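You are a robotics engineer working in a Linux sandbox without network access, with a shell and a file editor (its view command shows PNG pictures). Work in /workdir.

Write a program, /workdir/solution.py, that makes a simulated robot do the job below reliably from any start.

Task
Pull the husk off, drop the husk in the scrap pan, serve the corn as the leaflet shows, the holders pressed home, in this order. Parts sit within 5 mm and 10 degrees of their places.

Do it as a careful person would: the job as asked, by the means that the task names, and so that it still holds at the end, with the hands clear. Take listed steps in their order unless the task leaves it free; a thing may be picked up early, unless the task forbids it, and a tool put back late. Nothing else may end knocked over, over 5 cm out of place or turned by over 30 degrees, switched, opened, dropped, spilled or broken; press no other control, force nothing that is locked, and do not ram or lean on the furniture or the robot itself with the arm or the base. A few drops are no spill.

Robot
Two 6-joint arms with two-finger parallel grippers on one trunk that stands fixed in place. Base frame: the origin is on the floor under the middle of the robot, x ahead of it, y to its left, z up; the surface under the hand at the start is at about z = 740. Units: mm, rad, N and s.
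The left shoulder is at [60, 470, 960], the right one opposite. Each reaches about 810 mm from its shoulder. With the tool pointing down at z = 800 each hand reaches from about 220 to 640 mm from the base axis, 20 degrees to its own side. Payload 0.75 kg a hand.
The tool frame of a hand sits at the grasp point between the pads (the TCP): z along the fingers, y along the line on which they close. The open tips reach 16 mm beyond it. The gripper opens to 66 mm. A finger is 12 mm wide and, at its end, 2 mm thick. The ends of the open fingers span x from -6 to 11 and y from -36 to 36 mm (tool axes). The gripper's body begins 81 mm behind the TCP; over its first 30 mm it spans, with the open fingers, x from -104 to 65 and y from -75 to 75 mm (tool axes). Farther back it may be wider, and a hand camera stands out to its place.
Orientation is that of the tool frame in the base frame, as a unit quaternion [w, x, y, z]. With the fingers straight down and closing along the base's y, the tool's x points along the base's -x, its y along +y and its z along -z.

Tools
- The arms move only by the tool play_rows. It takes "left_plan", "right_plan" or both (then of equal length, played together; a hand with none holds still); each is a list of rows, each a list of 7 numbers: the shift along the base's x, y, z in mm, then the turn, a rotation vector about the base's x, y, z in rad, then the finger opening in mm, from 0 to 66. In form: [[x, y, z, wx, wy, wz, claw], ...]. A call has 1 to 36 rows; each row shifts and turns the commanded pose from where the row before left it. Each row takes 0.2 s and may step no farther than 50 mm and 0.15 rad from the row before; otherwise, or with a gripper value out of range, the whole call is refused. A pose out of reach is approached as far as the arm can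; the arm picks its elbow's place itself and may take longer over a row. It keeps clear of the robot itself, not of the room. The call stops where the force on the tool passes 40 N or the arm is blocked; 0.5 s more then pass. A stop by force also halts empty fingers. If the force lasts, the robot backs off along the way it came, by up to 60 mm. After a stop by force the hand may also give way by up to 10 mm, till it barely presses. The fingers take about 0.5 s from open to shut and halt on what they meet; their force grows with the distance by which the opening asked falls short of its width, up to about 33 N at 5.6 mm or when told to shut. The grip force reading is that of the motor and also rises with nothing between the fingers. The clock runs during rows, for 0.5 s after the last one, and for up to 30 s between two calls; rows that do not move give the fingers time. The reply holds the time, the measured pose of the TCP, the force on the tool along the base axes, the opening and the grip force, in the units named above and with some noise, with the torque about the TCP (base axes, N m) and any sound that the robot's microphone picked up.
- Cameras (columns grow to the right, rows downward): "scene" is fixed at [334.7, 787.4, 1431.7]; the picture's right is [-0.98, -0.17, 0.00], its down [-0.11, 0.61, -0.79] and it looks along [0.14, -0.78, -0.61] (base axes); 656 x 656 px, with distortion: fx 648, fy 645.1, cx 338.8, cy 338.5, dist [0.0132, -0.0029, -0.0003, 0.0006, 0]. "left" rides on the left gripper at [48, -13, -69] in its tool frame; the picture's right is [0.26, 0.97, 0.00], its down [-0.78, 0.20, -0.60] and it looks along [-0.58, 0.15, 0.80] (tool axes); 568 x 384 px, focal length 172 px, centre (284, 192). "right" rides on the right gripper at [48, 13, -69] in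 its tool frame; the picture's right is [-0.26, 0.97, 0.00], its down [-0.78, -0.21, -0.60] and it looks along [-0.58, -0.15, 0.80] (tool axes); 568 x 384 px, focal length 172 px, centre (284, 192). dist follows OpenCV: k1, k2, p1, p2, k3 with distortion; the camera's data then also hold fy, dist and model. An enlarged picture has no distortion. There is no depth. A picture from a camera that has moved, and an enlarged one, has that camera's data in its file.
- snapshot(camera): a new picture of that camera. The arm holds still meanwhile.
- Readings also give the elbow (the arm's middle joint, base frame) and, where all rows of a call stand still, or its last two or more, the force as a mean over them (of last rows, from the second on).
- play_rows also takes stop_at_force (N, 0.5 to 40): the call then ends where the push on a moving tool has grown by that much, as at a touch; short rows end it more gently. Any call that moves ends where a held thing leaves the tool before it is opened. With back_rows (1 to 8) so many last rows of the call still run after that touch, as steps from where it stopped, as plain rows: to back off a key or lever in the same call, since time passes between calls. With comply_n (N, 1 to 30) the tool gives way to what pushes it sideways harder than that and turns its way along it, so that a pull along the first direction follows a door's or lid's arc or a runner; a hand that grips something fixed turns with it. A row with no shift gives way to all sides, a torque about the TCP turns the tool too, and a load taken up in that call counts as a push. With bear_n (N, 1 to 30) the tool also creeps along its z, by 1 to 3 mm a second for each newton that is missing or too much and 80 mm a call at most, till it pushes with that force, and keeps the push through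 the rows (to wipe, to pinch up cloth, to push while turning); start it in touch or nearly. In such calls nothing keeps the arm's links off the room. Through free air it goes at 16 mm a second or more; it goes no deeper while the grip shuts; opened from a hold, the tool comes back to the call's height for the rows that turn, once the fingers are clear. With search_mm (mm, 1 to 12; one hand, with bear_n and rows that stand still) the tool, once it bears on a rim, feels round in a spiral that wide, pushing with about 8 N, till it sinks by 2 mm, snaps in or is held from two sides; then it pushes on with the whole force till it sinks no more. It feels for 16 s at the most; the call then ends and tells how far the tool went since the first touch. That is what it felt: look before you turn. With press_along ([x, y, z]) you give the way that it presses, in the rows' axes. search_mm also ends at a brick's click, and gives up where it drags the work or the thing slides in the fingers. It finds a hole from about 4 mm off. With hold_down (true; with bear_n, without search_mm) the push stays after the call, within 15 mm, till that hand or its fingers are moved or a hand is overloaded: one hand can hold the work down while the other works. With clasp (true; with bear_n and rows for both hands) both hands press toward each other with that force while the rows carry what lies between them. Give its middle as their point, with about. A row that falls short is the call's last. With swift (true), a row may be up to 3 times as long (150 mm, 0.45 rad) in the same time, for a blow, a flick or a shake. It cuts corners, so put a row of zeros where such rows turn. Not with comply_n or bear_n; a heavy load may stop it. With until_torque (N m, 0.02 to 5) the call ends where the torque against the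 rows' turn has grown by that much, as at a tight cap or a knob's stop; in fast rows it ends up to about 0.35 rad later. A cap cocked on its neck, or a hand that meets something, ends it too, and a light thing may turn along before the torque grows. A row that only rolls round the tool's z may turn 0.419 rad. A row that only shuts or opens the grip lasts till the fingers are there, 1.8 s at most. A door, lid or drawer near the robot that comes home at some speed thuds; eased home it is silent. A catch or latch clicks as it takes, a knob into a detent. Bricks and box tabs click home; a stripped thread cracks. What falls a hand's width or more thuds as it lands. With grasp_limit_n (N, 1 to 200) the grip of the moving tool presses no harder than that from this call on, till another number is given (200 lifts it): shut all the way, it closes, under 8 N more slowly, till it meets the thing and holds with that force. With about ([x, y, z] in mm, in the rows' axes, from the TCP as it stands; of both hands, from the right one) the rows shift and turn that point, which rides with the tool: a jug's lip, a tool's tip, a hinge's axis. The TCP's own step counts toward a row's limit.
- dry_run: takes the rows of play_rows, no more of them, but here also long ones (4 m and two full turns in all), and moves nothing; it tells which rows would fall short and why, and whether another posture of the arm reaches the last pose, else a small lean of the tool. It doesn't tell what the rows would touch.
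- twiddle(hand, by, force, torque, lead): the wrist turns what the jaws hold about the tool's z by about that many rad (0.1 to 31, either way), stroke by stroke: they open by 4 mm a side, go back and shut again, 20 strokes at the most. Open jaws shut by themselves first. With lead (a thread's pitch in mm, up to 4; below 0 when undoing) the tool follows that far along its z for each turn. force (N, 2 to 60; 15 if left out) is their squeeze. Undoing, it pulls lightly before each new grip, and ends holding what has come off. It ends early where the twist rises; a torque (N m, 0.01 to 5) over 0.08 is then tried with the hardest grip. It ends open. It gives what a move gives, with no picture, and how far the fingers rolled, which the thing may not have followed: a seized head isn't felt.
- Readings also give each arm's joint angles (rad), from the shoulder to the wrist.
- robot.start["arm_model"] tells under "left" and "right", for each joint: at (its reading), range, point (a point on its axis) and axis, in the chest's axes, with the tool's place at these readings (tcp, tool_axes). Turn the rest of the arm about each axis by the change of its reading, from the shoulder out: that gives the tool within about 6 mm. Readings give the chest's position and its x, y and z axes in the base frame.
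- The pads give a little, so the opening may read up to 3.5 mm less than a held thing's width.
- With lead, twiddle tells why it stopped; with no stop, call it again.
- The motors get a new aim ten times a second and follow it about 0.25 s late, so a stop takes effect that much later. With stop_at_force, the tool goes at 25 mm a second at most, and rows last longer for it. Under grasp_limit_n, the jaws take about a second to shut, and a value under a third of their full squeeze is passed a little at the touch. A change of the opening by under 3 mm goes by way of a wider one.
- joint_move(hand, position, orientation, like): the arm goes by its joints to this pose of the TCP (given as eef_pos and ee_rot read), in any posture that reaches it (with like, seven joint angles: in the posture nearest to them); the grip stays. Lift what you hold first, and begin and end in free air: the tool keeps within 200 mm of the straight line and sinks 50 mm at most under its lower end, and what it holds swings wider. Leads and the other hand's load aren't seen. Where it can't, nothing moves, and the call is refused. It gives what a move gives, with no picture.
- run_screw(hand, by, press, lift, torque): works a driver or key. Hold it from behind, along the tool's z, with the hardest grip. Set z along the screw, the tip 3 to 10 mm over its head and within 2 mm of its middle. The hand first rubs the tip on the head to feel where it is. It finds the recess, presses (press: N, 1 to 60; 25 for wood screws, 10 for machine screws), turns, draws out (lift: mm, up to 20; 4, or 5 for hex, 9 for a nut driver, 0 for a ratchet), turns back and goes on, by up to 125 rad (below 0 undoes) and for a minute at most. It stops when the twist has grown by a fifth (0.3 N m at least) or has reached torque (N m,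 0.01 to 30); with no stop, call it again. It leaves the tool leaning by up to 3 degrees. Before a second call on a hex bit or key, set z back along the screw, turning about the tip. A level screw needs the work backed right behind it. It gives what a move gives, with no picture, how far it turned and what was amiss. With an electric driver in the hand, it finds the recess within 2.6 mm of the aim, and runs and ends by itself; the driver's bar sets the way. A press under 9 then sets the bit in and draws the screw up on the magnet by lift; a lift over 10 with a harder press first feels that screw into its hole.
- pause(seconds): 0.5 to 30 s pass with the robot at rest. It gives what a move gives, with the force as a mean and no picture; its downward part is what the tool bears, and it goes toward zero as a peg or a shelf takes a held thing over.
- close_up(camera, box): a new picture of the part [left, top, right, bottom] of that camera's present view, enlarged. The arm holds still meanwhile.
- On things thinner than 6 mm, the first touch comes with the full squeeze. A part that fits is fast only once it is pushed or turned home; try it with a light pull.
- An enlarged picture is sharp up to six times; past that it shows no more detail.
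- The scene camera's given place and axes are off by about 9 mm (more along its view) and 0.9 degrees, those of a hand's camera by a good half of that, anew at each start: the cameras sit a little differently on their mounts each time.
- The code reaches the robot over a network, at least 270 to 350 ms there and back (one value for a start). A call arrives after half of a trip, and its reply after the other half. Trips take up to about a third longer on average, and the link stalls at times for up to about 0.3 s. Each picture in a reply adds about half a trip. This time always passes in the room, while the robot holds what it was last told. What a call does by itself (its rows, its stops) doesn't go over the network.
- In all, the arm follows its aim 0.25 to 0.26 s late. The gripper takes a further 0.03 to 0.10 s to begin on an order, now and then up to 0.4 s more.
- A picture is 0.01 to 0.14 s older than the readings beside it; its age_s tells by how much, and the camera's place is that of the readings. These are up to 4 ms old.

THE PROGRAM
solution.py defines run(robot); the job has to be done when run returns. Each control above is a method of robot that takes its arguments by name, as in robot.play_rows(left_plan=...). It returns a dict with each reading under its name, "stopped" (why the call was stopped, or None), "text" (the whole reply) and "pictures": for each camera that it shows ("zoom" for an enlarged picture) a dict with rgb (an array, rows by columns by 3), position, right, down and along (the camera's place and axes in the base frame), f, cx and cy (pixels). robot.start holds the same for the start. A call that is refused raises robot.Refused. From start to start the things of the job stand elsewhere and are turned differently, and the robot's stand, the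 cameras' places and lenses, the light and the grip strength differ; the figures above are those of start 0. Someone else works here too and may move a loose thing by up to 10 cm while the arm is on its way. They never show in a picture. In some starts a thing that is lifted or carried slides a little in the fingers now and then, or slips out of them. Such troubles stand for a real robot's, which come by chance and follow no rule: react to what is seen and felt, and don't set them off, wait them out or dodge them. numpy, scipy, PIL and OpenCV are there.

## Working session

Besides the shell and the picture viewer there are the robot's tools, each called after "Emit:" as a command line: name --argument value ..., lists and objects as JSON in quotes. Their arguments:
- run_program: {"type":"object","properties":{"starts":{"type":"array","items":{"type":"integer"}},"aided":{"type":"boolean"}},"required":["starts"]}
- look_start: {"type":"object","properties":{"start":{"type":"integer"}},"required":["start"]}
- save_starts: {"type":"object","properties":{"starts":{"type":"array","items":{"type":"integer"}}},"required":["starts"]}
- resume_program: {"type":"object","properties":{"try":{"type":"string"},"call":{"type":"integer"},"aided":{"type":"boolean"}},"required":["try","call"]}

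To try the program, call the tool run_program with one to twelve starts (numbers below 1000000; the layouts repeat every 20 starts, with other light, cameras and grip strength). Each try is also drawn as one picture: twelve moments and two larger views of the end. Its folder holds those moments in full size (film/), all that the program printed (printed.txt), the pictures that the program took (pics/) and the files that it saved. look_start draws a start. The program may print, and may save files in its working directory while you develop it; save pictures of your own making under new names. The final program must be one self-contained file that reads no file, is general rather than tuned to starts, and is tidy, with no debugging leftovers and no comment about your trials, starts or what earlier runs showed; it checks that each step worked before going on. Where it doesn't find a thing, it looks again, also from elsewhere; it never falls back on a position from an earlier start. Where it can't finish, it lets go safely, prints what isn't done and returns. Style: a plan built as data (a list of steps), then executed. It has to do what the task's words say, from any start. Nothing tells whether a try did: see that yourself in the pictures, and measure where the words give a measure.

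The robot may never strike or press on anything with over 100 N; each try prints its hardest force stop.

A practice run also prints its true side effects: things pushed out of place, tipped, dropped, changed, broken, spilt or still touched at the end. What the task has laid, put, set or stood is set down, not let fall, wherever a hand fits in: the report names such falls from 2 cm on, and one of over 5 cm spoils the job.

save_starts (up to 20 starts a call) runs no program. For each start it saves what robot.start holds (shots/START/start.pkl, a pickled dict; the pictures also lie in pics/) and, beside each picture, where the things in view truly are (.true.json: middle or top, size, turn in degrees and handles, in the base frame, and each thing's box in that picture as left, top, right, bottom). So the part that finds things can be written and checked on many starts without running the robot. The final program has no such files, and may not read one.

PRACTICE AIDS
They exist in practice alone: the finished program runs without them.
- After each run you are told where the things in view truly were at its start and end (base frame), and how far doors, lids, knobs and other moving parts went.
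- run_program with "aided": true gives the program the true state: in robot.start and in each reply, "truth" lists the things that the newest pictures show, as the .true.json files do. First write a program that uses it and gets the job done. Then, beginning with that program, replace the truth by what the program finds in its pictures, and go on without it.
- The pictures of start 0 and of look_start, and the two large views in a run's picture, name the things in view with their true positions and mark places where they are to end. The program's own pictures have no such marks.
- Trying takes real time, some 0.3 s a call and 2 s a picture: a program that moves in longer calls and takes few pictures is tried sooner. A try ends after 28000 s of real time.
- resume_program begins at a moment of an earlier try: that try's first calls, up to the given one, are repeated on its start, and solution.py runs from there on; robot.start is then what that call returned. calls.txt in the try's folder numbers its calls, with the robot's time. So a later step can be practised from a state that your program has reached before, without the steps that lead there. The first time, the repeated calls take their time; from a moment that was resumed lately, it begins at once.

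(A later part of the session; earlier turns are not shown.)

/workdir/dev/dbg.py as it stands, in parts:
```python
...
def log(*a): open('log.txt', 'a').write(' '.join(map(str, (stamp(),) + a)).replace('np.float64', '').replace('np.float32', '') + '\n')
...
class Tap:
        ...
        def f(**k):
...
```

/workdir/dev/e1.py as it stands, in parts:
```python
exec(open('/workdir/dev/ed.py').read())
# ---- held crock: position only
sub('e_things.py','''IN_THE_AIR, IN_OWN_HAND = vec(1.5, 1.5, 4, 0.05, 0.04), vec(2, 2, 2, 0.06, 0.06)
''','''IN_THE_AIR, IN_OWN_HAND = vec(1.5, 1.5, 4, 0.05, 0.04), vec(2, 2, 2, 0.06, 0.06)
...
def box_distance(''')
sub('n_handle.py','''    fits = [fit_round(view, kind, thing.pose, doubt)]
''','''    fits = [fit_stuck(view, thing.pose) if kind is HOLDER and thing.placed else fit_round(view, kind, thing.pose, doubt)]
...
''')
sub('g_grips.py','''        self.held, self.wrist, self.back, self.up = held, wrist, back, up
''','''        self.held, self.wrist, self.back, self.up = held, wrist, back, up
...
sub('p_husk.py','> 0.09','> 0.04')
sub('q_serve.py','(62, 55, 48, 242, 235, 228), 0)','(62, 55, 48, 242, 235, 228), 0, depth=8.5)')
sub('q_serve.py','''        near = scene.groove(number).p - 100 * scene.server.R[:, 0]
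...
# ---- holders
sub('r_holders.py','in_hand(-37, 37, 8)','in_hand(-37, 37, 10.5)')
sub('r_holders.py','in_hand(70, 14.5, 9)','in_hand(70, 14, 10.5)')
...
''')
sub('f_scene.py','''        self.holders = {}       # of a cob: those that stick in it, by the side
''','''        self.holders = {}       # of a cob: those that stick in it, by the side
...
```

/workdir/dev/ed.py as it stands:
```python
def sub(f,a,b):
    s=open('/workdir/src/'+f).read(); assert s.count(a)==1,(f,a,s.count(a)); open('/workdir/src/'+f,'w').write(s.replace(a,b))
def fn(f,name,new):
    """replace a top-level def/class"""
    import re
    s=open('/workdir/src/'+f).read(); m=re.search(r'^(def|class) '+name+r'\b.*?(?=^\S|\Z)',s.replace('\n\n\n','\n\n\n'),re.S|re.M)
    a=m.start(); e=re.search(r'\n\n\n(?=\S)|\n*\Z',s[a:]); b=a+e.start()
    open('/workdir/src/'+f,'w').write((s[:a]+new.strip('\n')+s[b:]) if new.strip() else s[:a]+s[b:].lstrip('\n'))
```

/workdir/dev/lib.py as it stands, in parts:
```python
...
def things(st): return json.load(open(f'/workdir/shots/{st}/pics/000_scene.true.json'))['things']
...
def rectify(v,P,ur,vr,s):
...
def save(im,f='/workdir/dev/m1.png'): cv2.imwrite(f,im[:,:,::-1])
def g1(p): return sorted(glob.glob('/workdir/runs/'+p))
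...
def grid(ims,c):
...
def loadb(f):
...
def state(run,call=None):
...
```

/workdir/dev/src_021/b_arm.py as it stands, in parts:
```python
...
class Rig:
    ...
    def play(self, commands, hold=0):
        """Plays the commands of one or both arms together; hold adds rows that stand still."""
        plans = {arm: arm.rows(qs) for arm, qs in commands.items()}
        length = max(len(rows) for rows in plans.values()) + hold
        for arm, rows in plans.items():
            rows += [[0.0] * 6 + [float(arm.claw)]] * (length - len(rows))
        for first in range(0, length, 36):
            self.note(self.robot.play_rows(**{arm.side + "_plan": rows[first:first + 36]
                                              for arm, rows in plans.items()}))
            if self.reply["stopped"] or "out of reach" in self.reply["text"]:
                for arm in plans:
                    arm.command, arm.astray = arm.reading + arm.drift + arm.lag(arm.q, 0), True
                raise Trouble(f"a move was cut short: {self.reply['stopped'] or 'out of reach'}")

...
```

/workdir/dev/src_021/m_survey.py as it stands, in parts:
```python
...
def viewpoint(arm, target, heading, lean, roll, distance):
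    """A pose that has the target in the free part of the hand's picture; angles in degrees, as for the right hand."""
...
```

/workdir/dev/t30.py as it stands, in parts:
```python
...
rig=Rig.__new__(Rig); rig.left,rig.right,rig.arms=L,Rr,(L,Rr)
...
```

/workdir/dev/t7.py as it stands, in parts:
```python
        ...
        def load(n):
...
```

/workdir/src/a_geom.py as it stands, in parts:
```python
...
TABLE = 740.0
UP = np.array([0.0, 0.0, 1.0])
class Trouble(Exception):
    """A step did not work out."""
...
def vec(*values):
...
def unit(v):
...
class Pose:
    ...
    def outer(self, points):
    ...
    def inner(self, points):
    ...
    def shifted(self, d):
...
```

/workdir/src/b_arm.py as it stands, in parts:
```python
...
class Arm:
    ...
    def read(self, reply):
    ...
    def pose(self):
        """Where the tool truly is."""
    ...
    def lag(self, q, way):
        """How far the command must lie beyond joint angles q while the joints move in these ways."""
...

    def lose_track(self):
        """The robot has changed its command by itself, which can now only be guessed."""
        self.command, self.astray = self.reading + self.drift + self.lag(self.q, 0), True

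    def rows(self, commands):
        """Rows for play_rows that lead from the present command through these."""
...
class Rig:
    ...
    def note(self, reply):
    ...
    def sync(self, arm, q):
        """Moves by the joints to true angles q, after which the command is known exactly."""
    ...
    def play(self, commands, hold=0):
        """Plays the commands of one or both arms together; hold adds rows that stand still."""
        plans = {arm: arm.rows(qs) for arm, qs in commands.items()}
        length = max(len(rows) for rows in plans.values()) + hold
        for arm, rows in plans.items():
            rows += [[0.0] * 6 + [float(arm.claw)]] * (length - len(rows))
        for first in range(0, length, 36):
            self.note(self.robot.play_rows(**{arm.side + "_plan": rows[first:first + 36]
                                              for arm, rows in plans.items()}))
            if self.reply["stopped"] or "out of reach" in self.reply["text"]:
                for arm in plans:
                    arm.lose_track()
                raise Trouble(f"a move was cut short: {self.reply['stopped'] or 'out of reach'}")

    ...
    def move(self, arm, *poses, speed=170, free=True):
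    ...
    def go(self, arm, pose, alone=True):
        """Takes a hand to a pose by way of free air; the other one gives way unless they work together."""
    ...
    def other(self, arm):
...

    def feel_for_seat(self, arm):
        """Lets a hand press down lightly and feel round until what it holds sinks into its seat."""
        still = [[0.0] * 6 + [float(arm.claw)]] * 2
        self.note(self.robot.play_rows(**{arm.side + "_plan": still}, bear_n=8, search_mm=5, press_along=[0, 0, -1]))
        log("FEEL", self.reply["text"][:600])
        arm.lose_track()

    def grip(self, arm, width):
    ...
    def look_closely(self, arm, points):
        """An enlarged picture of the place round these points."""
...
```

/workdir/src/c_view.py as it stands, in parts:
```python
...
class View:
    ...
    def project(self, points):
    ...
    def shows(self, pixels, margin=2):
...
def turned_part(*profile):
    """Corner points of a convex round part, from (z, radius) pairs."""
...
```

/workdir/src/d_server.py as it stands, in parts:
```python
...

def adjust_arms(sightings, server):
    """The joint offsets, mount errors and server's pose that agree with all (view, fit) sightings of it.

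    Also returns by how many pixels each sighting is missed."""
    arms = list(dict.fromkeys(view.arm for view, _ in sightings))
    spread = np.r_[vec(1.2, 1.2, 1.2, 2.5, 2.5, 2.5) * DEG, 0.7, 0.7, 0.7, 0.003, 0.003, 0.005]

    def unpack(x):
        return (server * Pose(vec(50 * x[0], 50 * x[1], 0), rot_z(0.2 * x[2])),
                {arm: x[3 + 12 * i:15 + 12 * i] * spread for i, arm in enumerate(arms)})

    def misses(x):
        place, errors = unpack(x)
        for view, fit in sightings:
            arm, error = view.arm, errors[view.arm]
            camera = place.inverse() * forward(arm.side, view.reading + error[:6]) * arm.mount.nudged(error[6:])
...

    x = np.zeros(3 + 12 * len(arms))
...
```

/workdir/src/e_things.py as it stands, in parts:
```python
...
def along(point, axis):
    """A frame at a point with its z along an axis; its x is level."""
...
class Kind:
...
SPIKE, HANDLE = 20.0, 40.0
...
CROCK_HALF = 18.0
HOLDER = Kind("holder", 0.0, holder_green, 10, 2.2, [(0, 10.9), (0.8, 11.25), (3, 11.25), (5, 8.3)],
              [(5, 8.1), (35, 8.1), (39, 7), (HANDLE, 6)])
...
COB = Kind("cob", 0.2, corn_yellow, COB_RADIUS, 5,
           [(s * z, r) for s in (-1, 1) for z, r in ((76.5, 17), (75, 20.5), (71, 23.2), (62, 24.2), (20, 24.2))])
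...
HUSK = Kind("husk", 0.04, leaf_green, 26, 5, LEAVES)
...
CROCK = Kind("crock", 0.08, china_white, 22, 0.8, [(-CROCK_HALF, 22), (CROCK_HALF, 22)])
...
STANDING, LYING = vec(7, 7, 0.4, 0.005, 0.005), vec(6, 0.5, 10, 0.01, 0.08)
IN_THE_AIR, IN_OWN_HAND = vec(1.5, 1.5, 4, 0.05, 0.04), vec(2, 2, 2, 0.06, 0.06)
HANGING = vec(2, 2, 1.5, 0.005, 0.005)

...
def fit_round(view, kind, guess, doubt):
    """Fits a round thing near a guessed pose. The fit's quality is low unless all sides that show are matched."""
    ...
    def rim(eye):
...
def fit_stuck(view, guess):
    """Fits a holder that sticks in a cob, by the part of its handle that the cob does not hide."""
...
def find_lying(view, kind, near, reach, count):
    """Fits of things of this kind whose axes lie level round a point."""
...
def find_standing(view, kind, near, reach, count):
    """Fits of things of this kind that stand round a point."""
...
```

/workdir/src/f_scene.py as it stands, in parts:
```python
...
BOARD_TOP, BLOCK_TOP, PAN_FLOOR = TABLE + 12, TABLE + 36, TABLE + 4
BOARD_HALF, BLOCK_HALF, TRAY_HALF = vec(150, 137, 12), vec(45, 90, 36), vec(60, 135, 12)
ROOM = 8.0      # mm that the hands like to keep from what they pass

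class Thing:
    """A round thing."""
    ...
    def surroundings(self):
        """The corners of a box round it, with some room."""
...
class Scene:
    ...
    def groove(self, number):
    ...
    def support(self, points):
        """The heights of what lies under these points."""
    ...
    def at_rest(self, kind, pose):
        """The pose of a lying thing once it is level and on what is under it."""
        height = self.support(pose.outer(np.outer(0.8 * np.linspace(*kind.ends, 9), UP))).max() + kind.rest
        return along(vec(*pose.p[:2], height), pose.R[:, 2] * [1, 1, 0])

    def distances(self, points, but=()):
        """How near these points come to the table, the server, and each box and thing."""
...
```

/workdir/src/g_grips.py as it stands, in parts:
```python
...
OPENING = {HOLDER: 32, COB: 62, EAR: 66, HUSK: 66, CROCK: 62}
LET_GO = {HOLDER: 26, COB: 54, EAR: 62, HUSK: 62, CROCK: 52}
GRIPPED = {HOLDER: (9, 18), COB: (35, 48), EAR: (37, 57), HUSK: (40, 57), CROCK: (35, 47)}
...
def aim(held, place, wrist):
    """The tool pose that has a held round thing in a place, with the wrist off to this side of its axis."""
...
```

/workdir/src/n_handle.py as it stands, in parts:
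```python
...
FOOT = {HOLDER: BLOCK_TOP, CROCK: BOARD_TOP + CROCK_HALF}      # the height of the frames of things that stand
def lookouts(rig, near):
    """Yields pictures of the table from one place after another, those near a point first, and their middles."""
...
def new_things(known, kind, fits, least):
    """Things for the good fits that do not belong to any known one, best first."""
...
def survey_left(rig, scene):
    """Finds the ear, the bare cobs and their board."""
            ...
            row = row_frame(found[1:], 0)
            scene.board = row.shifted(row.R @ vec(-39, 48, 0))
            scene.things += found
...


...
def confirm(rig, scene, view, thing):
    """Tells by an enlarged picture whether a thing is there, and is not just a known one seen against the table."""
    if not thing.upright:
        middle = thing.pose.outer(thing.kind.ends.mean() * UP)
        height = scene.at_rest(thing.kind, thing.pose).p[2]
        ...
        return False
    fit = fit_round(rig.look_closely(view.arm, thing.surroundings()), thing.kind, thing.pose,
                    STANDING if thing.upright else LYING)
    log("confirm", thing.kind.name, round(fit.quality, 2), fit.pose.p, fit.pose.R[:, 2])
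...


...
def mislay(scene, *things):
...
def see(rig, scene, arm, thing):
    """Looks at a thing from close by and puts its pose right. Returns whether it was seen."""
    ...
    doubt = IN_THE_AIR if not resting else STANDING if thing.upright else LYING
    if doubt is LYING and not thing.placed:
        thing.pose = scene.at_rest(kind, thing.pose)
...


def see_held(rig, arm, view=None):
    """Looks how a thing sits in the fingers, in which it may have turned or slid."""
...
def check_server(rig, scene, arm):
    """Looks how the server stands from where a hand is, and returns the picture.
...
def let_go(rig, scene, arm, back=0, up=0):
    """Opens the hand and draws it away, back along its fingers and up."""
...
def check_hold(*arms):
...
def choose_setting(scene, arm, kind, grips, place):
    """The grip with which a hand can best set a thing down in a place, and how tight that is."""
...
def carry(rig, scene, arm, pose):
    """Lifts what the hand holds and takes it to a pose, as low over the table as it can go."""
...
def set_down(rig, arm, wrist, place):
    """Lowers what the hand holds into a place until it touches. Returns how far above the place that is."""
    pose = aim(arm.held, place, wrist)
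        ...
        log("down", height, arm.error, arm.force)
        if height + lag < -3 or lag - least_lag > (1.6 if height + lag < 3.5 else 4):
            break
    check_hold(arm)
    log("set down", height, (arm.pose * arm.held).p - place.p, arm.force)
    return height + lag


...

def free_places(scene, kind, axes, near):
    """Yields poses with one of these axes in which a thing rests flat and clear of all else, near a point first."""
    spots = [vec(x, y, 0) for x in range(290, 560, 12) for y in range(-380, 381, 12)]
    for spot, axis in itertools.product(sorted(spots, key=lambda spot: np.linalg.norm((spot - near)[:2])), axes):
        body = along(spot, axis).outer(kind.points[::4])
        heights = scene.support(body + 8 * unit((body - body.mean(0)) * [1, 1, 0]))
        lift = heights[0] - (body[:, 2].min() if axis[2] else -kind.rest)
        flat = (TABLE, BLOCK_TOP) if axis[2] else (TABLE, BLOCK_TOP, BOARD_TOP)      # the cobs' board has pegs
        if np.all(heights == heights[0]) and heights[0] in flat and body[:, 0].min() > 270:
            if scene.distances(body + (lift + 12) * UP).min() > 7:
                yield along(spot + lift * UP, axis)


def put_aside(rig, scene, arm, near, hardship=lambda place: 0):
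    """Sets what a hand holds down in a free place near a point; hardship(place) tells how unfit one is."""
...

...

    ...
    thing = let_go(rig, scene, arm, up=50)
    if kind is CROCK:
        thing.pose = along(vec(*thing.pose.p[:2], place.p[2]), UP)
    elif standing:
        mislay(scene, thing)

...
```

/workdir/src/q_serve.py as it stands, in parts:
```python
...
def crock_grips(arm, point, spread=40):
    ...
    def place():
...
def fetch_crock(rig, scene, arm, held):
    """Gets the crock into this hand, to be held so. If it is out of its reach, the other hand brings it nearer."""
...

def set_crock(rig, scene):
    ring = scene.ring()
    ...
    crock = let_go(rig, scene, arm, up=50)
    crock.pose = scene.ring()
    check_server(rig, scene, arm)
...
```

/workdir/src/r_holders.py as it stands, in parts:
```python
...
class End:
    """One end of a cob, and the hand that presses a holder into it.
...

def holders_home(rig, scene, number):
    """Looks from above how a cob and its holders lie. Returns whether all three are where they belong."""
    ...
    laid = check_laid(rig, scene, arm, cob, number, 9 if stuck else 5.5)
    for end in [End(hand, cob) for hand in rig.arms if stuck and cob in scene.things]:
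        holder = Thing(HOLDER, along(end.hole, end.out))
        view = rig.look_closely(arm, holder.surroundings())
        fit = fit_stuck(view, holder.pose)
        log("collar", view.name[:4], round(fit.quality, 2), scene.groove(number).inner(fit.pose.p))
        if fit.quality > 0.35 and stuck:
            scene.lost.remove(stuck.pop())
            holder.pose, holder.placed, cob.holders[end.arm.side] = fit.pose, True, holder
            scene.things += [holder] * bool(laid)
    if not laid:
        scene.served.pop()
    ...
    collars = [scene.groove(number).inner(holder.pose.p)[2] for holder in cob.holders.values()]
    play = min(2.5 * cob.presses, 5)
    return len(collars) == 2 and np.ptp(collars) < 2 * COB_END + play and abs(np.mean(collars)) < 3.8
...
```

```bash
cd /workdir; cat > /tmp/e2.py <<'EOF'
exec(open('/workdir/dev/ed.py').read())
sub('b_arm.py','''    def feel_for_seat(self, arm):
        """Lets a hand press down lightly and feel round until what it holds sinks into its seat."""
        still = [[0.0] * 6 + [float(arm.claw)]] * 2
        self.note(self.robot.play_rows(**{arm.side + "_plan": still}, bear_n=8, search_mm=5, press_along=[0, 0, -1]))
        log("FEEL", self.reply["text"][:600])
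        arm.lose_track()
''','''    def bear_down(self, arm, **options):
        """Lets a hand press down lightly, and then relaxes it where it has got to."""
        still = [[0.0] * 6 + [float(arm.claw)]] * 3
        arm.astray = True
        self.note(self.robot.play_rows(**{arm.side + "_plan": still}, bear_n=7, press_along=[0, 0, -1], **options))
        log("bear", options, arm.pose.p, arm.force)
        self.sync(arm, arm.q)
        log("relaxed", arm.pose.p, arm.force)
''')
sub('b_arm.py','''                    arm.lose_track()
''','''                    arm.command, arm.astray = arm.reading + arm.drift + arm.lag(arm.q, 0), True
''')
sub('b_arm.py','''    def lose_track(self):
        """The robot has changed its command by itself, which can now only be guessed."""
        self.command, self.astray = self.reading + self.drift + self.lag(self.q, 0), True

''','')
sub('n_handle.py','''        if height + lag < -3 or lag - least_lag > (1.6 if height + lag < 3.5 else 4):
''','''        if height + lag < 1.5 or lag > max(least_lag + 4, 2.5):
''')
sub('n_handle.py','''"""Lowers what the hand holds into a place until it touches. Returns how far above the place that is."""''','''"""Lowers what the hand holds until it is in a place, or meets something."""''')
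sub('n_handle.py','''    return height + lag
''','')
sub('g_grips.py','HUSK: 62, CROCK: 52}','HUSK: 62, CROCK: 56}')
fn('n_handle.py','search','''
def sightings(rig, kind, near):
    """Yields pictures, with the fits of this kind in them. Each lookout first enlarges the place round a point."""
    def fits(view, spot, reach):
        found = find_standing(view, kind, spot + FOOT[kind] * UP, reach, 14) if kind in FOOT else []
        return found if kind is CROCK else found + find_lying(view, kind, spot + (TABLE + 8 + kind.rest) * UP, reach, 12)

    near = near * [1, 1, 0]
    for view, spot in lookouts(rig, near):
        if view.shows(view.project(near + BOARD_TOP * UP), 20):
            enlarged = rig.look_closely(view.arm, near + turned_part((BOARD_TOP, 120 + np.ptp(kind.ends) / 2)))
            yield enlarged, fits(enlarged, near, 120)
        yield view, fits(view, spot, 220)


def search(rig, scene, kind, near):
    """Looks from one place after another until no thing of this kind is lost, or all places are tried."""
    for view, fits in sightings(rig, kind, near):
        log("search", kind.name, view.name[:4], [round(f.quality, 2) for f in fits])
        for thing in new_things(scene.things, kind, fits, 0.22):
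            lost = [other for other in scene.lost if other.kind is kind]
            if lost and confirm(rig, scene, view, thing):
                scene.things.append(thing)
                scene.lost.remove(lost[0])
        if not any(other.kind is kind for other in scene.lost):
            return
''')
sub('n_handle.py','''    fit = fit_round(rig.look_closely(view.arm, thing.surroundings()), thing.kind, thing.pose,
''','''    # The husk in the pan and the pale block can look like a cob.
    ground = scene.support(middle[None])[0]
    if ground == PAN_FLOOR and thing.kind is not HUSK or ground == BLOCK_TOP and thing.kind is COB:
        return False
    fit = fit_round(rig.look_closely(view.arm, thing.surroundings()), thing.kind, thing.pose,
''')
sub('d_server.py','def adjust_arms(sightings, server):','def adjust_arms(sightings, server):')
s=open('/workdir/src/n_handle.py').read().replace('def sightings(','def candidates(').replace('in sightings(rig','in candidates(rig'); open('/workdir/src/n_handle.py','w').write(s)
sub('e_things.py','HANGING = vec(2, 2, 1.5, 0.005, 0.005)','HANGING, PERCHED = vec(2, 2, 1.5, 0.005, 0.005), vec(5, 5, 6, 0.005, 0.005)')
fn('q_serve.py','set_crock','''
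def seat_crock(rig, scene, arm, wrist):
    """Lowers the crock into the ring, feeling for it if it lands on the rim. Returns whether it has sunk in."""
    def height():
        return (arm.pose * arm.held).p[2] - scene.ring().p[2]

    carry(rig, scene, arm, aim(arm.held, scene.ring(), wrist).shifted(60 * UP + 82 * wrist))
    check_server(rig, scene, arm)
    see_held(rig, arm)
    rig.move(arm, aim(arm.held, scene.ring(), wrist).shifted(60 * UP), speed=80)
    set_down(rig, arm, wrist, scene.ring())
    if height() > 2.5:
        rig.bear_down(arm)
    if height() > 3:
        rig.bear_down(arm, search_mm=5)
    check_hold(arm)
    log("crock height", round(height(), 1))
    return height() < 4


def crock_seated(rig, scene, arm, crock):
    """Looks from above whether the crock stands in the ring, and not on its rim."""
    check_server(rig, scene, arm)
    crock.pose, crock.doubted = scene.ring(), False
    if not see(rig, scene, arm, crock):
        mislay(scene, crock)
        return False
    fit = fit_round(rig.look_closely(arm, crock.surroundings()), CROCK, crock.pose, PERCHED)
    off = fit.pose.p - scene.ring().p
    log("crock off", round(fit.quality, 2), off)
    crock.placed = fit.quality > 0.4 and np.hypot(off[0], off[1]) < 4.5 and off[2] < 4.8
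    return crock.placed


def set_crock(rig, scene):
    ring = scene.ring()
    settings = {arm: choose_setting(scene, arm, CROCK, crock_grips(arm, ring.p), ring) for arm in rig.arms}
    arm = min(rig.arms, key=lambda arm: settings[arm][1] + 25 * (arm is rig.left))
    grip = settings[arm][0]
    log("crock by", arm.side, [round(s[1]) if s[0] else None for s in settings.values()])
    if grip is None:
        raise Trouble("neither hand reaches the ring")
    if not arm.thing:
        fetch_crock(rig, scene, arm, grip.held)
    if not seat_crock(rig, scene, arm, grip.wrist):
        raise Trouble("the crock does not go into the ring")
    if not crock_seated(rig, scene, arm, let_go(rig, scene, arm, up=50)):
        raise Trouble("the crock is not seen to sit in the ring")
''')
sub('q_serve.py','crock.pose, crock.doubted = scene.ring(), False','crock.pose = scene.ring()')
sub('r_holders.py','''def holders_home(rig''','''def see_stuck(rig, end):
    """The holder in a cob's end as the left hand sees it, or else the hand on that side from nearer by; or None."""
    holder = Thing(HOLDER, along(end.hole, end.out))
    for arm, again in ((rig.left, False), (end.arm, True)):
        if again:
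            rig.go(arm, viewpoint(arm, end.hole + HANDLE / 2 * end.out, 70, 25, 0, 190))
        view = rig.look_closely(arm, holder.surroundings())
        fit = fit_stuck(view, holder.pose)
        log("collar", view.name[:4], round(fit.quality, 2), end.cob.pose.inner(fit.pose.p))
        if fit.quality > 0.35:
            holder.pose, holder.placed = fit.pose, True
            return holder
    return None


def holders_home(rig''')
sub('r_holders.py','''    for end in [End(hand, cob) for hand in rig.arms if stuck and cob in scene.things]:
        holder = Thing(HOLDER, along(end.hole, end.out))
        view = rig.look_closely(arm, holder.surroundings())
        fit = fit_stuck(view, holder.pose)
        log("collar", view.name[:4], round(fit.quality, 2), scene.groove(number).inner(fit.pose.p))
        if fit.quality > 0.35 and stuck:
            scene.lost.remove(stuck.pop())
            holder.pose, holder.placed, cob.holders[end.arm.side] = fit.pose, True, holder
            scene.things += [holder] * bool(laid)
''','''    for hand in rig.arms if cob in scene.things else ():
        missing = [thing for thing in scene.lost if thing.kind is HOLDER]
        holder = missing and see_stuck(rig, End(hand, cob))
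        if holder:
            scene.lost.remove(missing[-1])
            cob.holders[hand.side] = holder
            scene.things += [holder] * bool(laid)
''')
sub('r_holders.py','''    play = min(2.5''','''    log("collars", np.round(collars, 1))
    play = min(2.5''')
EOF
python3 /tmp/e2.py; cat dev/t64.py; cd dev; time python3 t64.py 2>&1 | tail -24
```

```text
exec(open('t30.py').read().rsplit('if __name__',1)[0])
for st in range(20):
    sc=scene_of(st); home=sc.server_found
    crock=sc.loose(CROCK); sc.things=sc.loose(HOLDER)
    goal=roomier_place(rig,sc) if False else None
    VERB=False; goal=roomier_place(rig,sc); sc.server=goal or home
    sc.things=[Thing(COB,sc.groove(n)) for n in range(4)]+[Thing(HOLDER,along(sc.groove(n).outer([0,0,s*75]),s*sc.groove(n).R[:,2])) for n in range(4) for s in (-1,1)]
    ring=sc.ring(); S={a:choose_setting(sc,a,CROCK,crock_grips(a,ring.p),ring) for a in rig.arms}
    arm=min(rig.arms,key=lambda a:S[a][1]+25*(a is L)); o=f'{st} crock {arm.side} {[round(s[1]) if s[0] else None for s in S.values()]}'
    if arm is L:
        grips=lambda place: standing_grips(S[arm][0].held, heading_of(place.p - SHOULDER[arm.side]), 40, 0, 45)
        held=in_hand(-35,12,8); out=[]
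        for place in free_places(sc,CROCK,[UP],vec(300,100,0)):
            g,c=choose_setting(sc,Rr,CROCK,standing_grips(held,heading_of(place.p-SHOULDER['right']),30,0,0,15),place)
            if g: out.append((c+choose_setting(sc,L,CROCK,grips(place),place)[1],place.p))
            if len(out)==25: break
        o+=f' n{len(out)} {min(out,key=lambda x:x[0]) if out else None}'
    print(o)
0 crock right [0, 24]
1 crock left [1, None] n25 (np.float64(0.0), array([ 338., -116.,  758.]))
2 crock right [0, 6]
3 crock right [None, 27]
4 crock left [0, None] n25 (np.float64(75.55582244083615), array([386., 136., 758.]))
5 crock left [0, None] n24 (np.float64(inf), array([ 446., -116.,  758.]))
6 crock right [1, 21]
7 crock left [0, None] n25 (np.float64(0.0), array([302., 124., 758.]))
8 crock left [0, 27] n25 (np.float64(0.24795769056142447), array([ 314., -104.,  758.]))
9 crock left [0, None] n25 (np.float64(0.0), array([ 326., -116.,  758.]))
10 crock left [0, None] n25 (np.float64(0.0), array([314., 148., 758.]))
11 crock right [0, 6]
12 crock left [0, None] n25 (np.float64(36.25423965061774), array([ 302., -128.,  758.]))
13 crock right [0, 14]
14 crock right [0, 10]
15 crock right [20, 36]
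16 crock left [5, 33] n20 (np.float64(inf), array([ 362., -200.,  794.]))
17 crock left [0, None] n25 (np.float64(inf), array([ 350., -200.,  794.]))
18 crock left [0, None] n25 (np.float64(inf), array([ 350., -188.,  794.]))
19 crock right [1, 20]
real	0m44.798s
user	0m44.801s
sys	0m0.047s
```

```bash
cd /workdir/dev; cat t61.py; python3 t61.py 2>&1 | tail -50 | cut -c1-150
```

```text
exec(open('lib.py').read())
ims=[]
fs=g1("026_start47/v*holders_home.png")+g1("026_start40/v*holders_home.png")+g1("026_start58/v*holders_home.png")
for f in fs:
    v=loadb(f)
    cobs=[t for t in v.d['things'] if t[0]=='cob' and t[3]]
    eye=v.pose
    # nearest end to picture centre
    ends=[along(vec(*p[:2],TABLE+COB_AXIS_Z)+s*COB_END*R[:,2],s*R[:,2]) for _,p,R,_ in cobs for s in (-1,1)]
    e=min(ends,key=lambda e:np.linalg.norm(v.project(e.outer([0,0,20]))-vec(v.breadth,v.height)/2))
    fits=[fit_stuck(v,e.shifted(g*e.R[:,2])) for g in (0,-8,-14,4)]
    print(f[-34:],[(round(float(x.quality),2),round(float(x.share),2),round(float(e.inner(x.pose.p)[2]),1)) for x in fits])
    im=v.rgb.copy()
    for x,c in zip(fits[:1],((255,0,255),)):
        for p in v.project(x.pose.outer(x.points)): cv2.circle(im,(int(p[0]),int(p[1])),1,c,-1)
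    ims.append(im)
save(grid(ims,3))
start47/v054_left_holders_home.png [(0.9, 0.99, -0.2), (0.9, 0.99, -0.3), (0.9, 0.99, -0.3), (0.9, 0.99, -0.3)]
start47/v055_left_holders_home.png [(0.82, 0.96, 2.2), (0.71, 0.85, 1.5), (0.78, 0.89, 1.4), (0.81, 0.97, 2.3)]
start47/v060_left_holders_home.png [(0.9, 0.99, -0.1), (0.9, 0.99, -0.2), (0.9, 0.99, -0.1), (0.9, 0.99, -0.1)]
start47/v061_left_holders_home.png [(0.9, 0.97, 1.6), (0.9, 0.97, 1.5), (0.9, 0.97, 1.5), (0.9, 0.97, 1.6)]
start47/v079_left_holders_home.png [(0.9, 1.0, 0.9), (0.9, 0.99, 0.9), (0.9, 0.99, 0.9), (0.9, 0.99, 1.0)]
start47/v080_left_holders_home.png [(0.75, 0.87, 1.6), (0.78, 0.87, 1.4), (0.73, 0.86, 1.7), (0.71, 0.84, 1.7)]
start47/v085_left_holders_home.png [(0.9, 1.0, -1.6), (0.9, 0.99, -1.6), (0.9, 1.0, -1.6), (0.9, 0.99, -1.6)]
start47/v086_left_holders_home.png [(0.88, 0.88, 2.6), (0.88, 0.88, 2.6), (0.87, 0.87, 2.6), (0.89, 0.89, 2.6)]
start47/v104_left_holders_home.png [(0.9, 1.0, 0.6), (0.9, 0.99, 0.6), (0.9, 1.0, 0.6), (0.9, 0.99, 0.6)]
start47/v105_left_holders_home.png [(0.9, 0.99, 0.2), (0.9, 0.99, 0.2), (0.9, 0.99, 0.2), (0.9, 0.99, 0.2)]
start47/v110_left_holders_home.png [(0.9, 1.0, -0.3), (0.9, 0.99, -0.4), (0.9, 1.0, -0.4), (0.9, 0.99, -0.3)]
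start47/v111_left_holders_home.png [(0.9, 0.99, 0.6), (0.9, 0.99, 0.6), (0.9, 0.99, 0.6), (0.9, 0.99, 0.6)]
start47/v129_left_holders_home.png [(0.9, 1.0, -0.9), (0.9, 0.99, -1.0), (0.9, 0.99, -1.0), (0.9, 0.99, -1.0)]
start47/v130_left_holders_home.png [(0.9, 0.99, 1.1), (0.9, 1.0, 1.1), (0.89, 0.99, 1.2), (0.89, 0.99, 1.2)]
start40/v041_left_holders_home.png [(0.9, 1.0, -0.4), (0.9, 1.0, -0.5), (0.9, 1.0, -0.4), (0.9, 1.0, -0.4)]
start40/v042_left_holders_home.png [(0.9, 0.98, 0.5), (0.9, 0.98, 0.5), (0.9, 0.98, 0.5), (0.9, 0.98, 0.5)]
start40/v066_left_holders_home.png [(0.9, 1.0, -1.1), (0.9, 1.0, -1.1), (0.9, 1.0, -1.2), (0.9, 1.0, -1.1)]
start40/v067_left_holders_home.png [(0.9, 0.97, 1.3), (0.9, 0.97, 1.3), (0.9, 0.97, 1.3), (0.9, 0.97, 1.3)]
start40/v085_left_holders_home.png [(0.9, 0.99, -0.9), (0.9, 0.99, -0.9), (0.9, 0.99, -1.0), (0.9, 0.99, -0.8)]
start40/v086_left_holders_home.png [(0.89, 0.96, 1.5), (0.9, 0.96, 1.5), (0.89, 0.96, 1.5), (0.89, 0.96, 1.5)]
start40/v104_left_holders_home.png [(0.9, 1.0, 0.1), (0.9, 1.0, 0.0), (0.9, 1.0, 0.0), (0.9, 1.0, 0.1)]
start40/v105_left_holders_home.png [(0.9, 0.99, 0.1), (0.9, 0.99, 0.1), (0.9, 0.99, 0.1), (0.9, 0.99, 0.1)]
start58/v045_left_holders_home.png [(0.86, 0.99, 0.7), (0.86, 0.99, 0.6), (0.86, 0.99, 0.6), (0.86, 0.99, 0.6)]
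start58/v046_left_holders_home.png [(0.9, 0.98, -0.3), (0.9, 0.98, -0.3), (0.9, 0.98, -0.3), (0.9, 0.98, -0.3)]
start58/v070_left_holders_home.png [(0.77, 0.77, -0.1), (0.77, 0.77, -0.2), (0.77, 0.77, -0.2), (0.78, 0.78, -0.2)]
start58/v071_left_holders_home.png [(0.9, 0.99, 0.5), (0.9, 0.99, 0.5), (0.9, 0.99, 0.5), (0.9, 0.99, 0.5)]
start58/v075_left_holders_home.png [(0.76, 0.76, -0.3), (0.75, 0.75, -0.3), (0.76, 0.76, -0.3), (0.75, 0.75, -0.3)]
start58/v076_left_holders_home.png [(0.9, 0.98, 0.9), (0.91, 0.97, 0.7), (0.91, 0.97, 0.7), (0.9, 0.98, 0.9)]
start58/v094_left_holders_home.png [(0.9, 0.98, -0.2), (0.9, 0.98, -0.3), (0.9, 0.98, -0.2), (0.9, 0.98, -0.2)]
start58/v095_left_holders_home.png [(0.9, 0.98, 0.5), (0.9, 0.98, 0.5), (0.9, 0.98, 0.5), (0.9, 0.98, 0.5)]
```

```bash
cd /workdir/dev; cat > t72.py <<'EOF'
exec(open('lib.py').read())
ims=[]
for run,pat in (('027_start64','v110*'),('027_start67','v118*'),('027_start62','v113*'),('026_start47','v12[5-8]*check_server')):
    fs=g1(f'{run}/{pat}.png')
    if run=='027_start62': fs=[f for f in g1(f'{run}/v1*left_search.png')][1:2]
    if run=='027_start67': fs=g1(f'{run}/v*left_see.png')[-3:-2]
    v=loadb(fs[0]); _,sc=state(run); print(fs[0])
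    ims.append(rectify(v,sc.board.shifted(12*UP),(-170,170),(-160,100),2))
save(grid(ims,2))
EOF
python3 t72.py
```

```text
/workdir/runs/027_start64/v110_right_check_server.png
/workdir/runs/027_start67/v100_left_see.png
/workdir/runs/027_start62/v117_left_search.png
/workdir/runs/026_start47/v127_left_check_server.png
```

View /workdir/dev/m1.png

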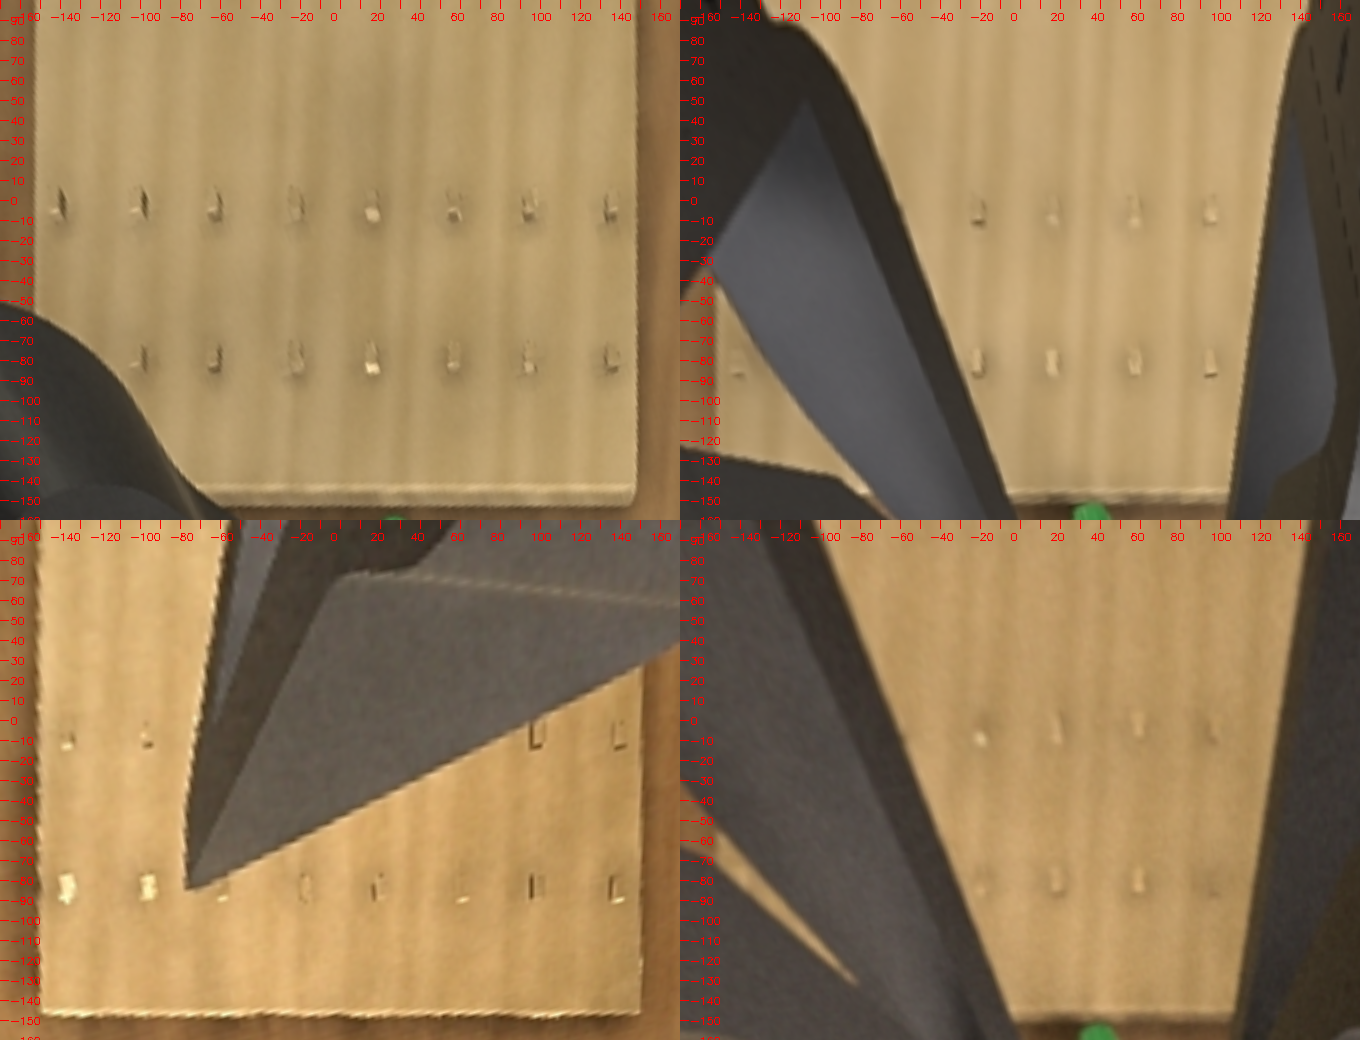

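```bash
cd /workdir/dev; cat t30.py | head -40; python3 - <<'EOF'
exec(open('lib.py').read())
for st in (0,4,7):
    for f in glob.glob(f'/workdir/shots/{st}/pics/*.true.json'):
        for t in json.load(open(f))['things']:
            if 'board' in t['name']: print(st,{k:v for k,v in t.items() if k!='box'})
EOF
```

```text
exec(open('lib.py').read())
def fake(side):
    a=Arm.__new__(Arm); a.side=side; a.offset=np.zeros(6); a.thing=None; a.width=66; return a
L,Rr=fake('left'),fake('right')
rig=Rig.__new__(Rig); rig.left,rig.right,rig.arms=L,Rr,(L,Rr)
def scene_of(st):
    T=things(st); sc=Scene(); g=lambda n:[t for t in T if t['name']==n]
    s=g('corn server')[0]; sc.server=sc.server_found=planar(*s['centre'][:2],(s['yaw']+90)*DEG)
    p=[t for t in T if t['name'].startswith('scrap')][0]; sc.pan=planar(*p.get('centre',p.get('top'))[:2],p['yaw']*DEG)
    hs=[Thing(HOLDER,along(np.array(t['centre'])-10*UP,UP)) for t in g('corn holder')]
    sc.block=row_frame(hs,90*DEG)*Pose(np.zeros(3),rot_z(-90*DEG)); sc.tray=sc.block.shifted(-36*sc.block.R[:,1])
    cs=sorted(g('trimmed cob'),key=lambda t:t['centre'][0]); cobs=[Thing(COB,along(np.array(t['centre']),UP)) for t in cs[1:]]
    row=row_frame(cobs,0); sc.board=row.shifted(row.R@vec(-39,48,0))
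    for c in cobs: c.pose=along(c.pose.p,row.R[:,1])
    cr=[t for t in T if 'crock' in t['name']]
    sc.things=hs+cobs+[Thing(EAR,along(np.array(cs[0]['centre']),row.R[:,1]))]+[Thing(CROCK,along(np.array(c['centre']),UP)) for c in cr]
    return sc
if __name__=='__main__':
  for st in range(20):
    t0=time.time()
    try: sc=scene_of(st)
    except Exception as e: print(st,repr(e)); continue
    ear=sc.loose(EAR)[0]; o=f'{st} n{len(sc.loose(HOLDER))} ear{ear.pose.p[:2].round()} '
    g=choose_grip(sc,L,ear,husk_grips)
    if g is None: print(o,'NO HUSK GRIP'); continue
    sc.things.remove(ear); L.held=g.held; L.width=52; lp=g.pose(ear.pose)
    def workable(place):
        drawn = [aim(L.held, place.shifted(mm * place.R[:, 2] + 2 * UP), -lp.R[:, 2]) for mm in (0, 70, PULL)]
        return (sc.squeeze(L, drawn, L.width) < np.inf, all(choose_grip(sc, Rr, ear, end_grips(at), place) for at in (BARE_END, BARE_END + 12)))
    ws=[workable(ear.pose.shifted(-mm*ear.axis)) for mm in range(0,140,10)]
    o+=''.join('#' if a and b else 'L' if a else 'R' if b else '.' for a,b in ws)
    home=sc.server_found
    shifts = sorted((vec(x, y, 0) for x in (0, -12, -24) for y in range(0, 45, 5)), key=np.linalg.norm)
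    goal = min((home.shifted(home.R @ shift) for shift in shifts if np.linalg.norm(shift) < MOST_SHIFT), key=lambda pose: tightness(rig, sc, pose) + 0.5 * np.linalg.norm(pose.p - home.p))
    o+=f' slide {home.inner(goal.p)[:2].round()} {tightness(rig,sc,home):.0f}->{tightness(rig,sc,goal):.0f}'
    sc.server=goal; sc.things=[t for t in sc.things if t.kind is CROCK]+[Thing(COB,sc.groove(n)) for n in range(4)]
    ring=sc.ring(); S={a:choose_setting(sc,a,CROCK,crock_grips(a,ring.p),ring) for a in rig.arms}
    arm=min(rig.arms,key=lambda a:S[a][1]+25*(a is L)); o+=f' crock {arm.side} {[round(s[1]) if s[0] else None for s in S.values()]}'
    if sc.loose(CROCK) and S[arm][0]:
        cr=sc.loose(CROCK)[0]; grips=lambda place: standing_grips(S[arm][0].held, heading_of(place.p - SHOULDER[arm.side]), 40, 0, 45)
```

```bash
cd /workdir/dev; python3 - <<'EOF'
exec(open('lib.py').read())
import collections
names=collections.Counter(); shown=set()
for f in g1('02[678]*/v*.pkl')[::3]:
    d=pickle.load(open(f,'rb'))
    for t in d['truth'] or []:
        names[t['name']]+=1
        if 'board' in t['name'] and (t['name'],f.split('/')[3]) not in shown:
            shown.add((t['name'],f.split('/')[3])); print(f.split('/')[3],{k:v for k,v in t.items() if k!='box'})
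print(names)
ims=[]
for run in ('027_start64','027_start67','027_start62','027_start65'):
    v=loadb(g1(f'{run}/v*survey_left.png')[-1]); _,sc=state(run)
    ims.append(rectify(v,sc.board.shifted(12*UP),(-180,180),(-180,180),1.1))
save(grid(ims,4))
EOF
```

```text
026_start40 {'name': 'cob board', 'centre': [445.0, 295.0, 748.0], 'size': [275.0, 300.0, 16.0], 'yaw': -90.0, 'tilt': 0, 'foot_top_z': [740.0, 756.0]}
026_start40 {'name': 'holder board', 'centre': [380.0, -289.0, 758.0], 'size': [270.0, 120.0, 36.0], 'yaw': -94.0, 'tilt': 0, 'foot_top_z': [740.0, 776.0]}
026_start47 {'name': 'cob board', 'centre': [445.0, 295.0, 748.0], 'size': [275.0, 300.0, 16.0], 'yaw': -90.0, 'tilt': 0, 'foot_top_z': [740.0, 756.0]}
026_start47 {'name': 'holder board', 'centre': [360.0, -294.0, 758.0], 'size': [270.0, 120.0, 36.0], 'yaw': -94.0, 'tilt': 0, 'foot_top_z': [740.0, 776.0]}
026_start51 {'name': 'cob board', 'centre': [450.0, 328.0, 748.0], 'size': [275.0, 300.0, 16.0], 'yaw': -99.0, 'tilt': 0, 'foot_top_z': [740.0, 756.0]}
026_start51 {'name': 'holder board', 'centre': [370.0, -291.0, 758.0], 'size': [270.0, 120.0, 36.0], 'yaw': -87.0, 'tilt': 0, 'foot_top_z': [740.0, 776.0]}
026_start58 {'name': 'cob board', 'centre': [445.0, 295.0, 748.0], 'size': [275.0, 300.0, 16.0], 'yaw': -90.0, 'tilt': 0, 'foot_top_z': [740.0, 756.0]}
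026_start58 {'name': 'holder board', 'centre': [362.0, -273.0, 758.0], 'size': [270.0, 120.0, 36.0], 'yaw': -91.0, 'tilt': 0, 'foot_top_z': [740.0, 776.0]}
027_start61 {'name': 'cob board', 'centre': [449.0, 299.0, 748.0], 'size': [275.0, 300.0, 16.0], 'yaw': -95.0, 'tilt': 0, 'foot_top_z': [740.0, 756.0]}
027_start61 {'name': 'holder board', 'centre': [359.0, -291.0, 758.0], 'size': [270.0, 120.0, 36.0], 'yaw': -93.0, 'tilt': 0, 'foot_top_z': [740.0, 776.0]}
027_start64 {'name': 'cob board', 'centre': [442.0, 298.0, 748.0], 'size': [275.0, 300.0, 16.0], 'yaw': -87.0, 'tilt': 0, 'foot_top_z': [740.0, 756.0]}
027_start64 {'name': 'holder board', 'centre': [365.0, -290.0, 758.0], 'size': [270.0, 120.0, 36.0], 'yaw': -90.0, 'tilt': 0, 'foot_top_z': [740.0, 776.0]}
028_start61 {'name': 'holder board', 'centre': [359.0, -291.0, 758.0], 'size': [270.0, 120.0, 36.0], 'yaw': -93.0, 'tilt': 0, 'foot_top_z': [740.0, 776.0]}
028_start61 {'name': 'cob board', 'centre': [449.0, 299.0, 748.0], 'size': [275.0, 300.0, 16.0], 'yaw': -95.0, 'tilt': 0, 'foot_top_z': [740.0, 756.0]}
028_start64 {'name': 'cob board', 'centre': [442.0, 298.0, 748.0], 'size': [275.0, 300.0, 16.0], 'yaw': -87.0, 'tilt': 0, 'foot_top_z': [740.0, 756.0]}
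Counter({'corn holder': 4022, 'trimmed cob': 2056, 'husk': 514, 'corn server': 514, 'butter crock': 498, 'scrap pan inside': 417, 'holder board': 83, 'cob board': 52, 'scrap pan': 35, 'serving leaflet': 32})
```

View /workdir/dev/m1.png

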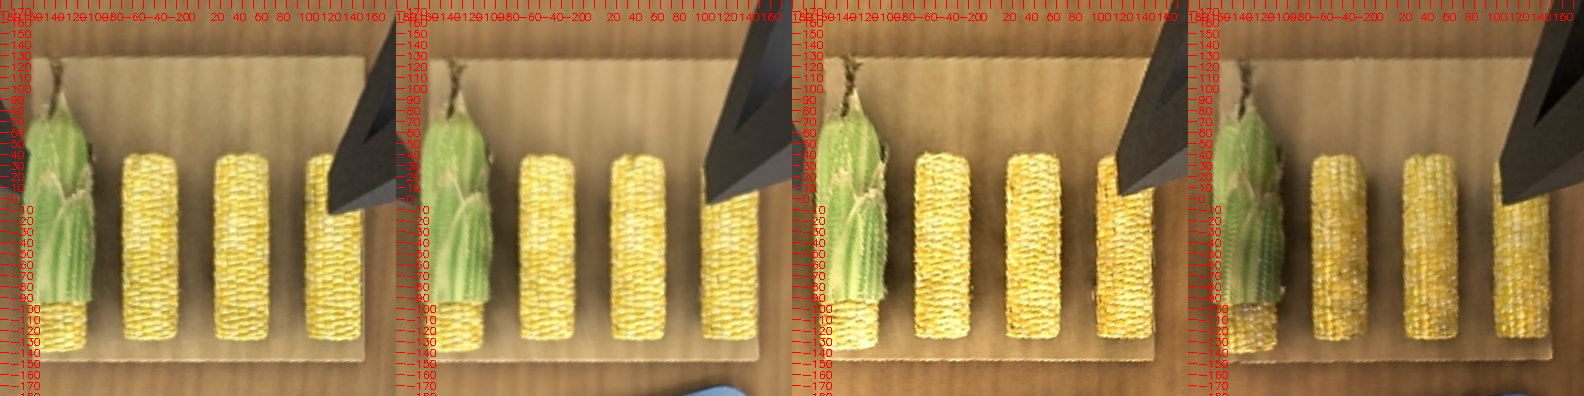

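```bash
cd /workdir; cat > /tmp/e3.py <<'EOF'
exec(open('/workdir/dev/ed.py').read())
sub('n_handle.py','vec(-39, 48, 0)','vec(-39, 38, 0)')
sub('f_scene.py','ROOM = 8.0 ','PEG_ROWS = vec(-74, 2)      # along the y of the cobs\' board\nROOM = 8.0 ')
fn('n_handle.py','free_places','''
def free_places(scene, kind, axes, near):
    """Yields poses with one of these axes in which a thing rests flat and clear of all else, near a point first."""
    spots = [vec(x, y, 0) for x in range(290, 560, 12) for y in range(-380, 381, 6 if len(axes) == 1 else 12)]
    for spot, axis in itertools.product(sorted(spots, key=lambda spot: np.linalg.norm((spot - near)[:2])), axes):
        body = along(spot, axis).outer(kind.points[::4])
        heights = scene.support(body + (-5 if kind is CROCK else 8) * unit((body - body.mean(0)) * [1, 1, 0]))
        lift = heights[0] - (body[:, 2].min() if axis[2] else -kind.rest)
        on_pegs = heights[0] == BOARD_TOP and np.abs(scene.board.inner(body)[:, 1:2] - PEG_ROWS).min() < 11
        flat = np.all(heights == heights[0]) and heights[0] in (TABLE, BLOCK_TOP, BOARD_TOP)
        if flat and not (axis[2] and on_pegs) and body[:, 0].min() > 270:
            if scene.distances(body + (lift + 12) * UP).min() > 7:
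                yield along(spot + lift * UP, axis)
''')
EOF
python3 /tmp/e3.py; sed -i 's/vec(-39,48,0)/vec(-39,38,0)/' dev/t30.py; cd dev; time python3 t64.py 2>&1 | tail -24
```

```text
0 crock right [0, 24]
1 crock left [1, None] n25 (np.float64(0.0), array([ 338., -116.,  758.]))
2 crock right [0, 6]
3 crock right [None, 27]
4 crock left [0, None] n25 (np.float64(0.0), array([326., 172., 770.]))
5 crock left [0, None] n25 (np.float64(0.0), array([314., 178., 770.]))
6 crock right [1, 21]
7 crock left [0, None] n25 (np.float64(0.0), array([302., 124., 758.]))
8 crock left [0, 27] n25 (np.float64(0.0), array([ 314., -110.,  758.]))
9 crock left [0, None] n25 (np.float64(0.0), array([ 314., -110.,  758.]))
10 crock left [0, None] n25 (np.float64(0.0), array([314., 190., 770.]))
11 crock right [0, 6]
12 crock left [0, None] n25 (np.float64(0.0), array([314., 178., 770.]))
13 crock right [0, 14]
14 crock right [0, 10]
15 crock right [20, 36]
16 crock left [5, 33] n25 (np.float64(0.0), array([314., 184., 770.]))
17 crock left [0, None] n25 (np.float64(0.0), array([314., 178., 770.]))
18 crock left [0, None] n25 (np.float64(0.0), array([314., 178., 770.]))
19 crock right [1, 20]
real	0m51.298s
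user	0m51.264s
sys	0m0.041s
```

```bash
cd /workdir; cat > /tmp/e4.py <<'EOF'
exec(open('/workdir/dev/ed.py').read())
sub('f_scene.py','''        """The pose of a lying thing once it is level and on what is under it."""
''','''        """The pose of the crock, or of a lying thing, once it is level and on what is under it."""
        if kind is CROCK:
            return along(vec(*pose.p[:2], self.support(pose.p[None])[0] + CROCK_HALF), UP)
''')
sub('n_handle.py','''    if not thing.upright:
        middle =''','''    if not thing.upright or thing.kind is CROCK:
        middle =''')
sub('n_handle.py','''    if doubt is LYING and not thing.placed:''','''    if (doubt is LYING or kind is CROCK) and not thing.placed:''')
sub('n_handle.py','''    if kind is CROCK:
        thing.pose = along(vec(*thing.pose.p[:2], place.p[2]), UP)
    elif standing:
''','''    if kind is CROCK:
        thing.pose = scene.at_rest(kind, thing.pose)
    elif standing:
''')
EOF
python3 /tmp/e4.py; dev/mk.sh dev/r1.py
```

```text
2568 solution.py
```

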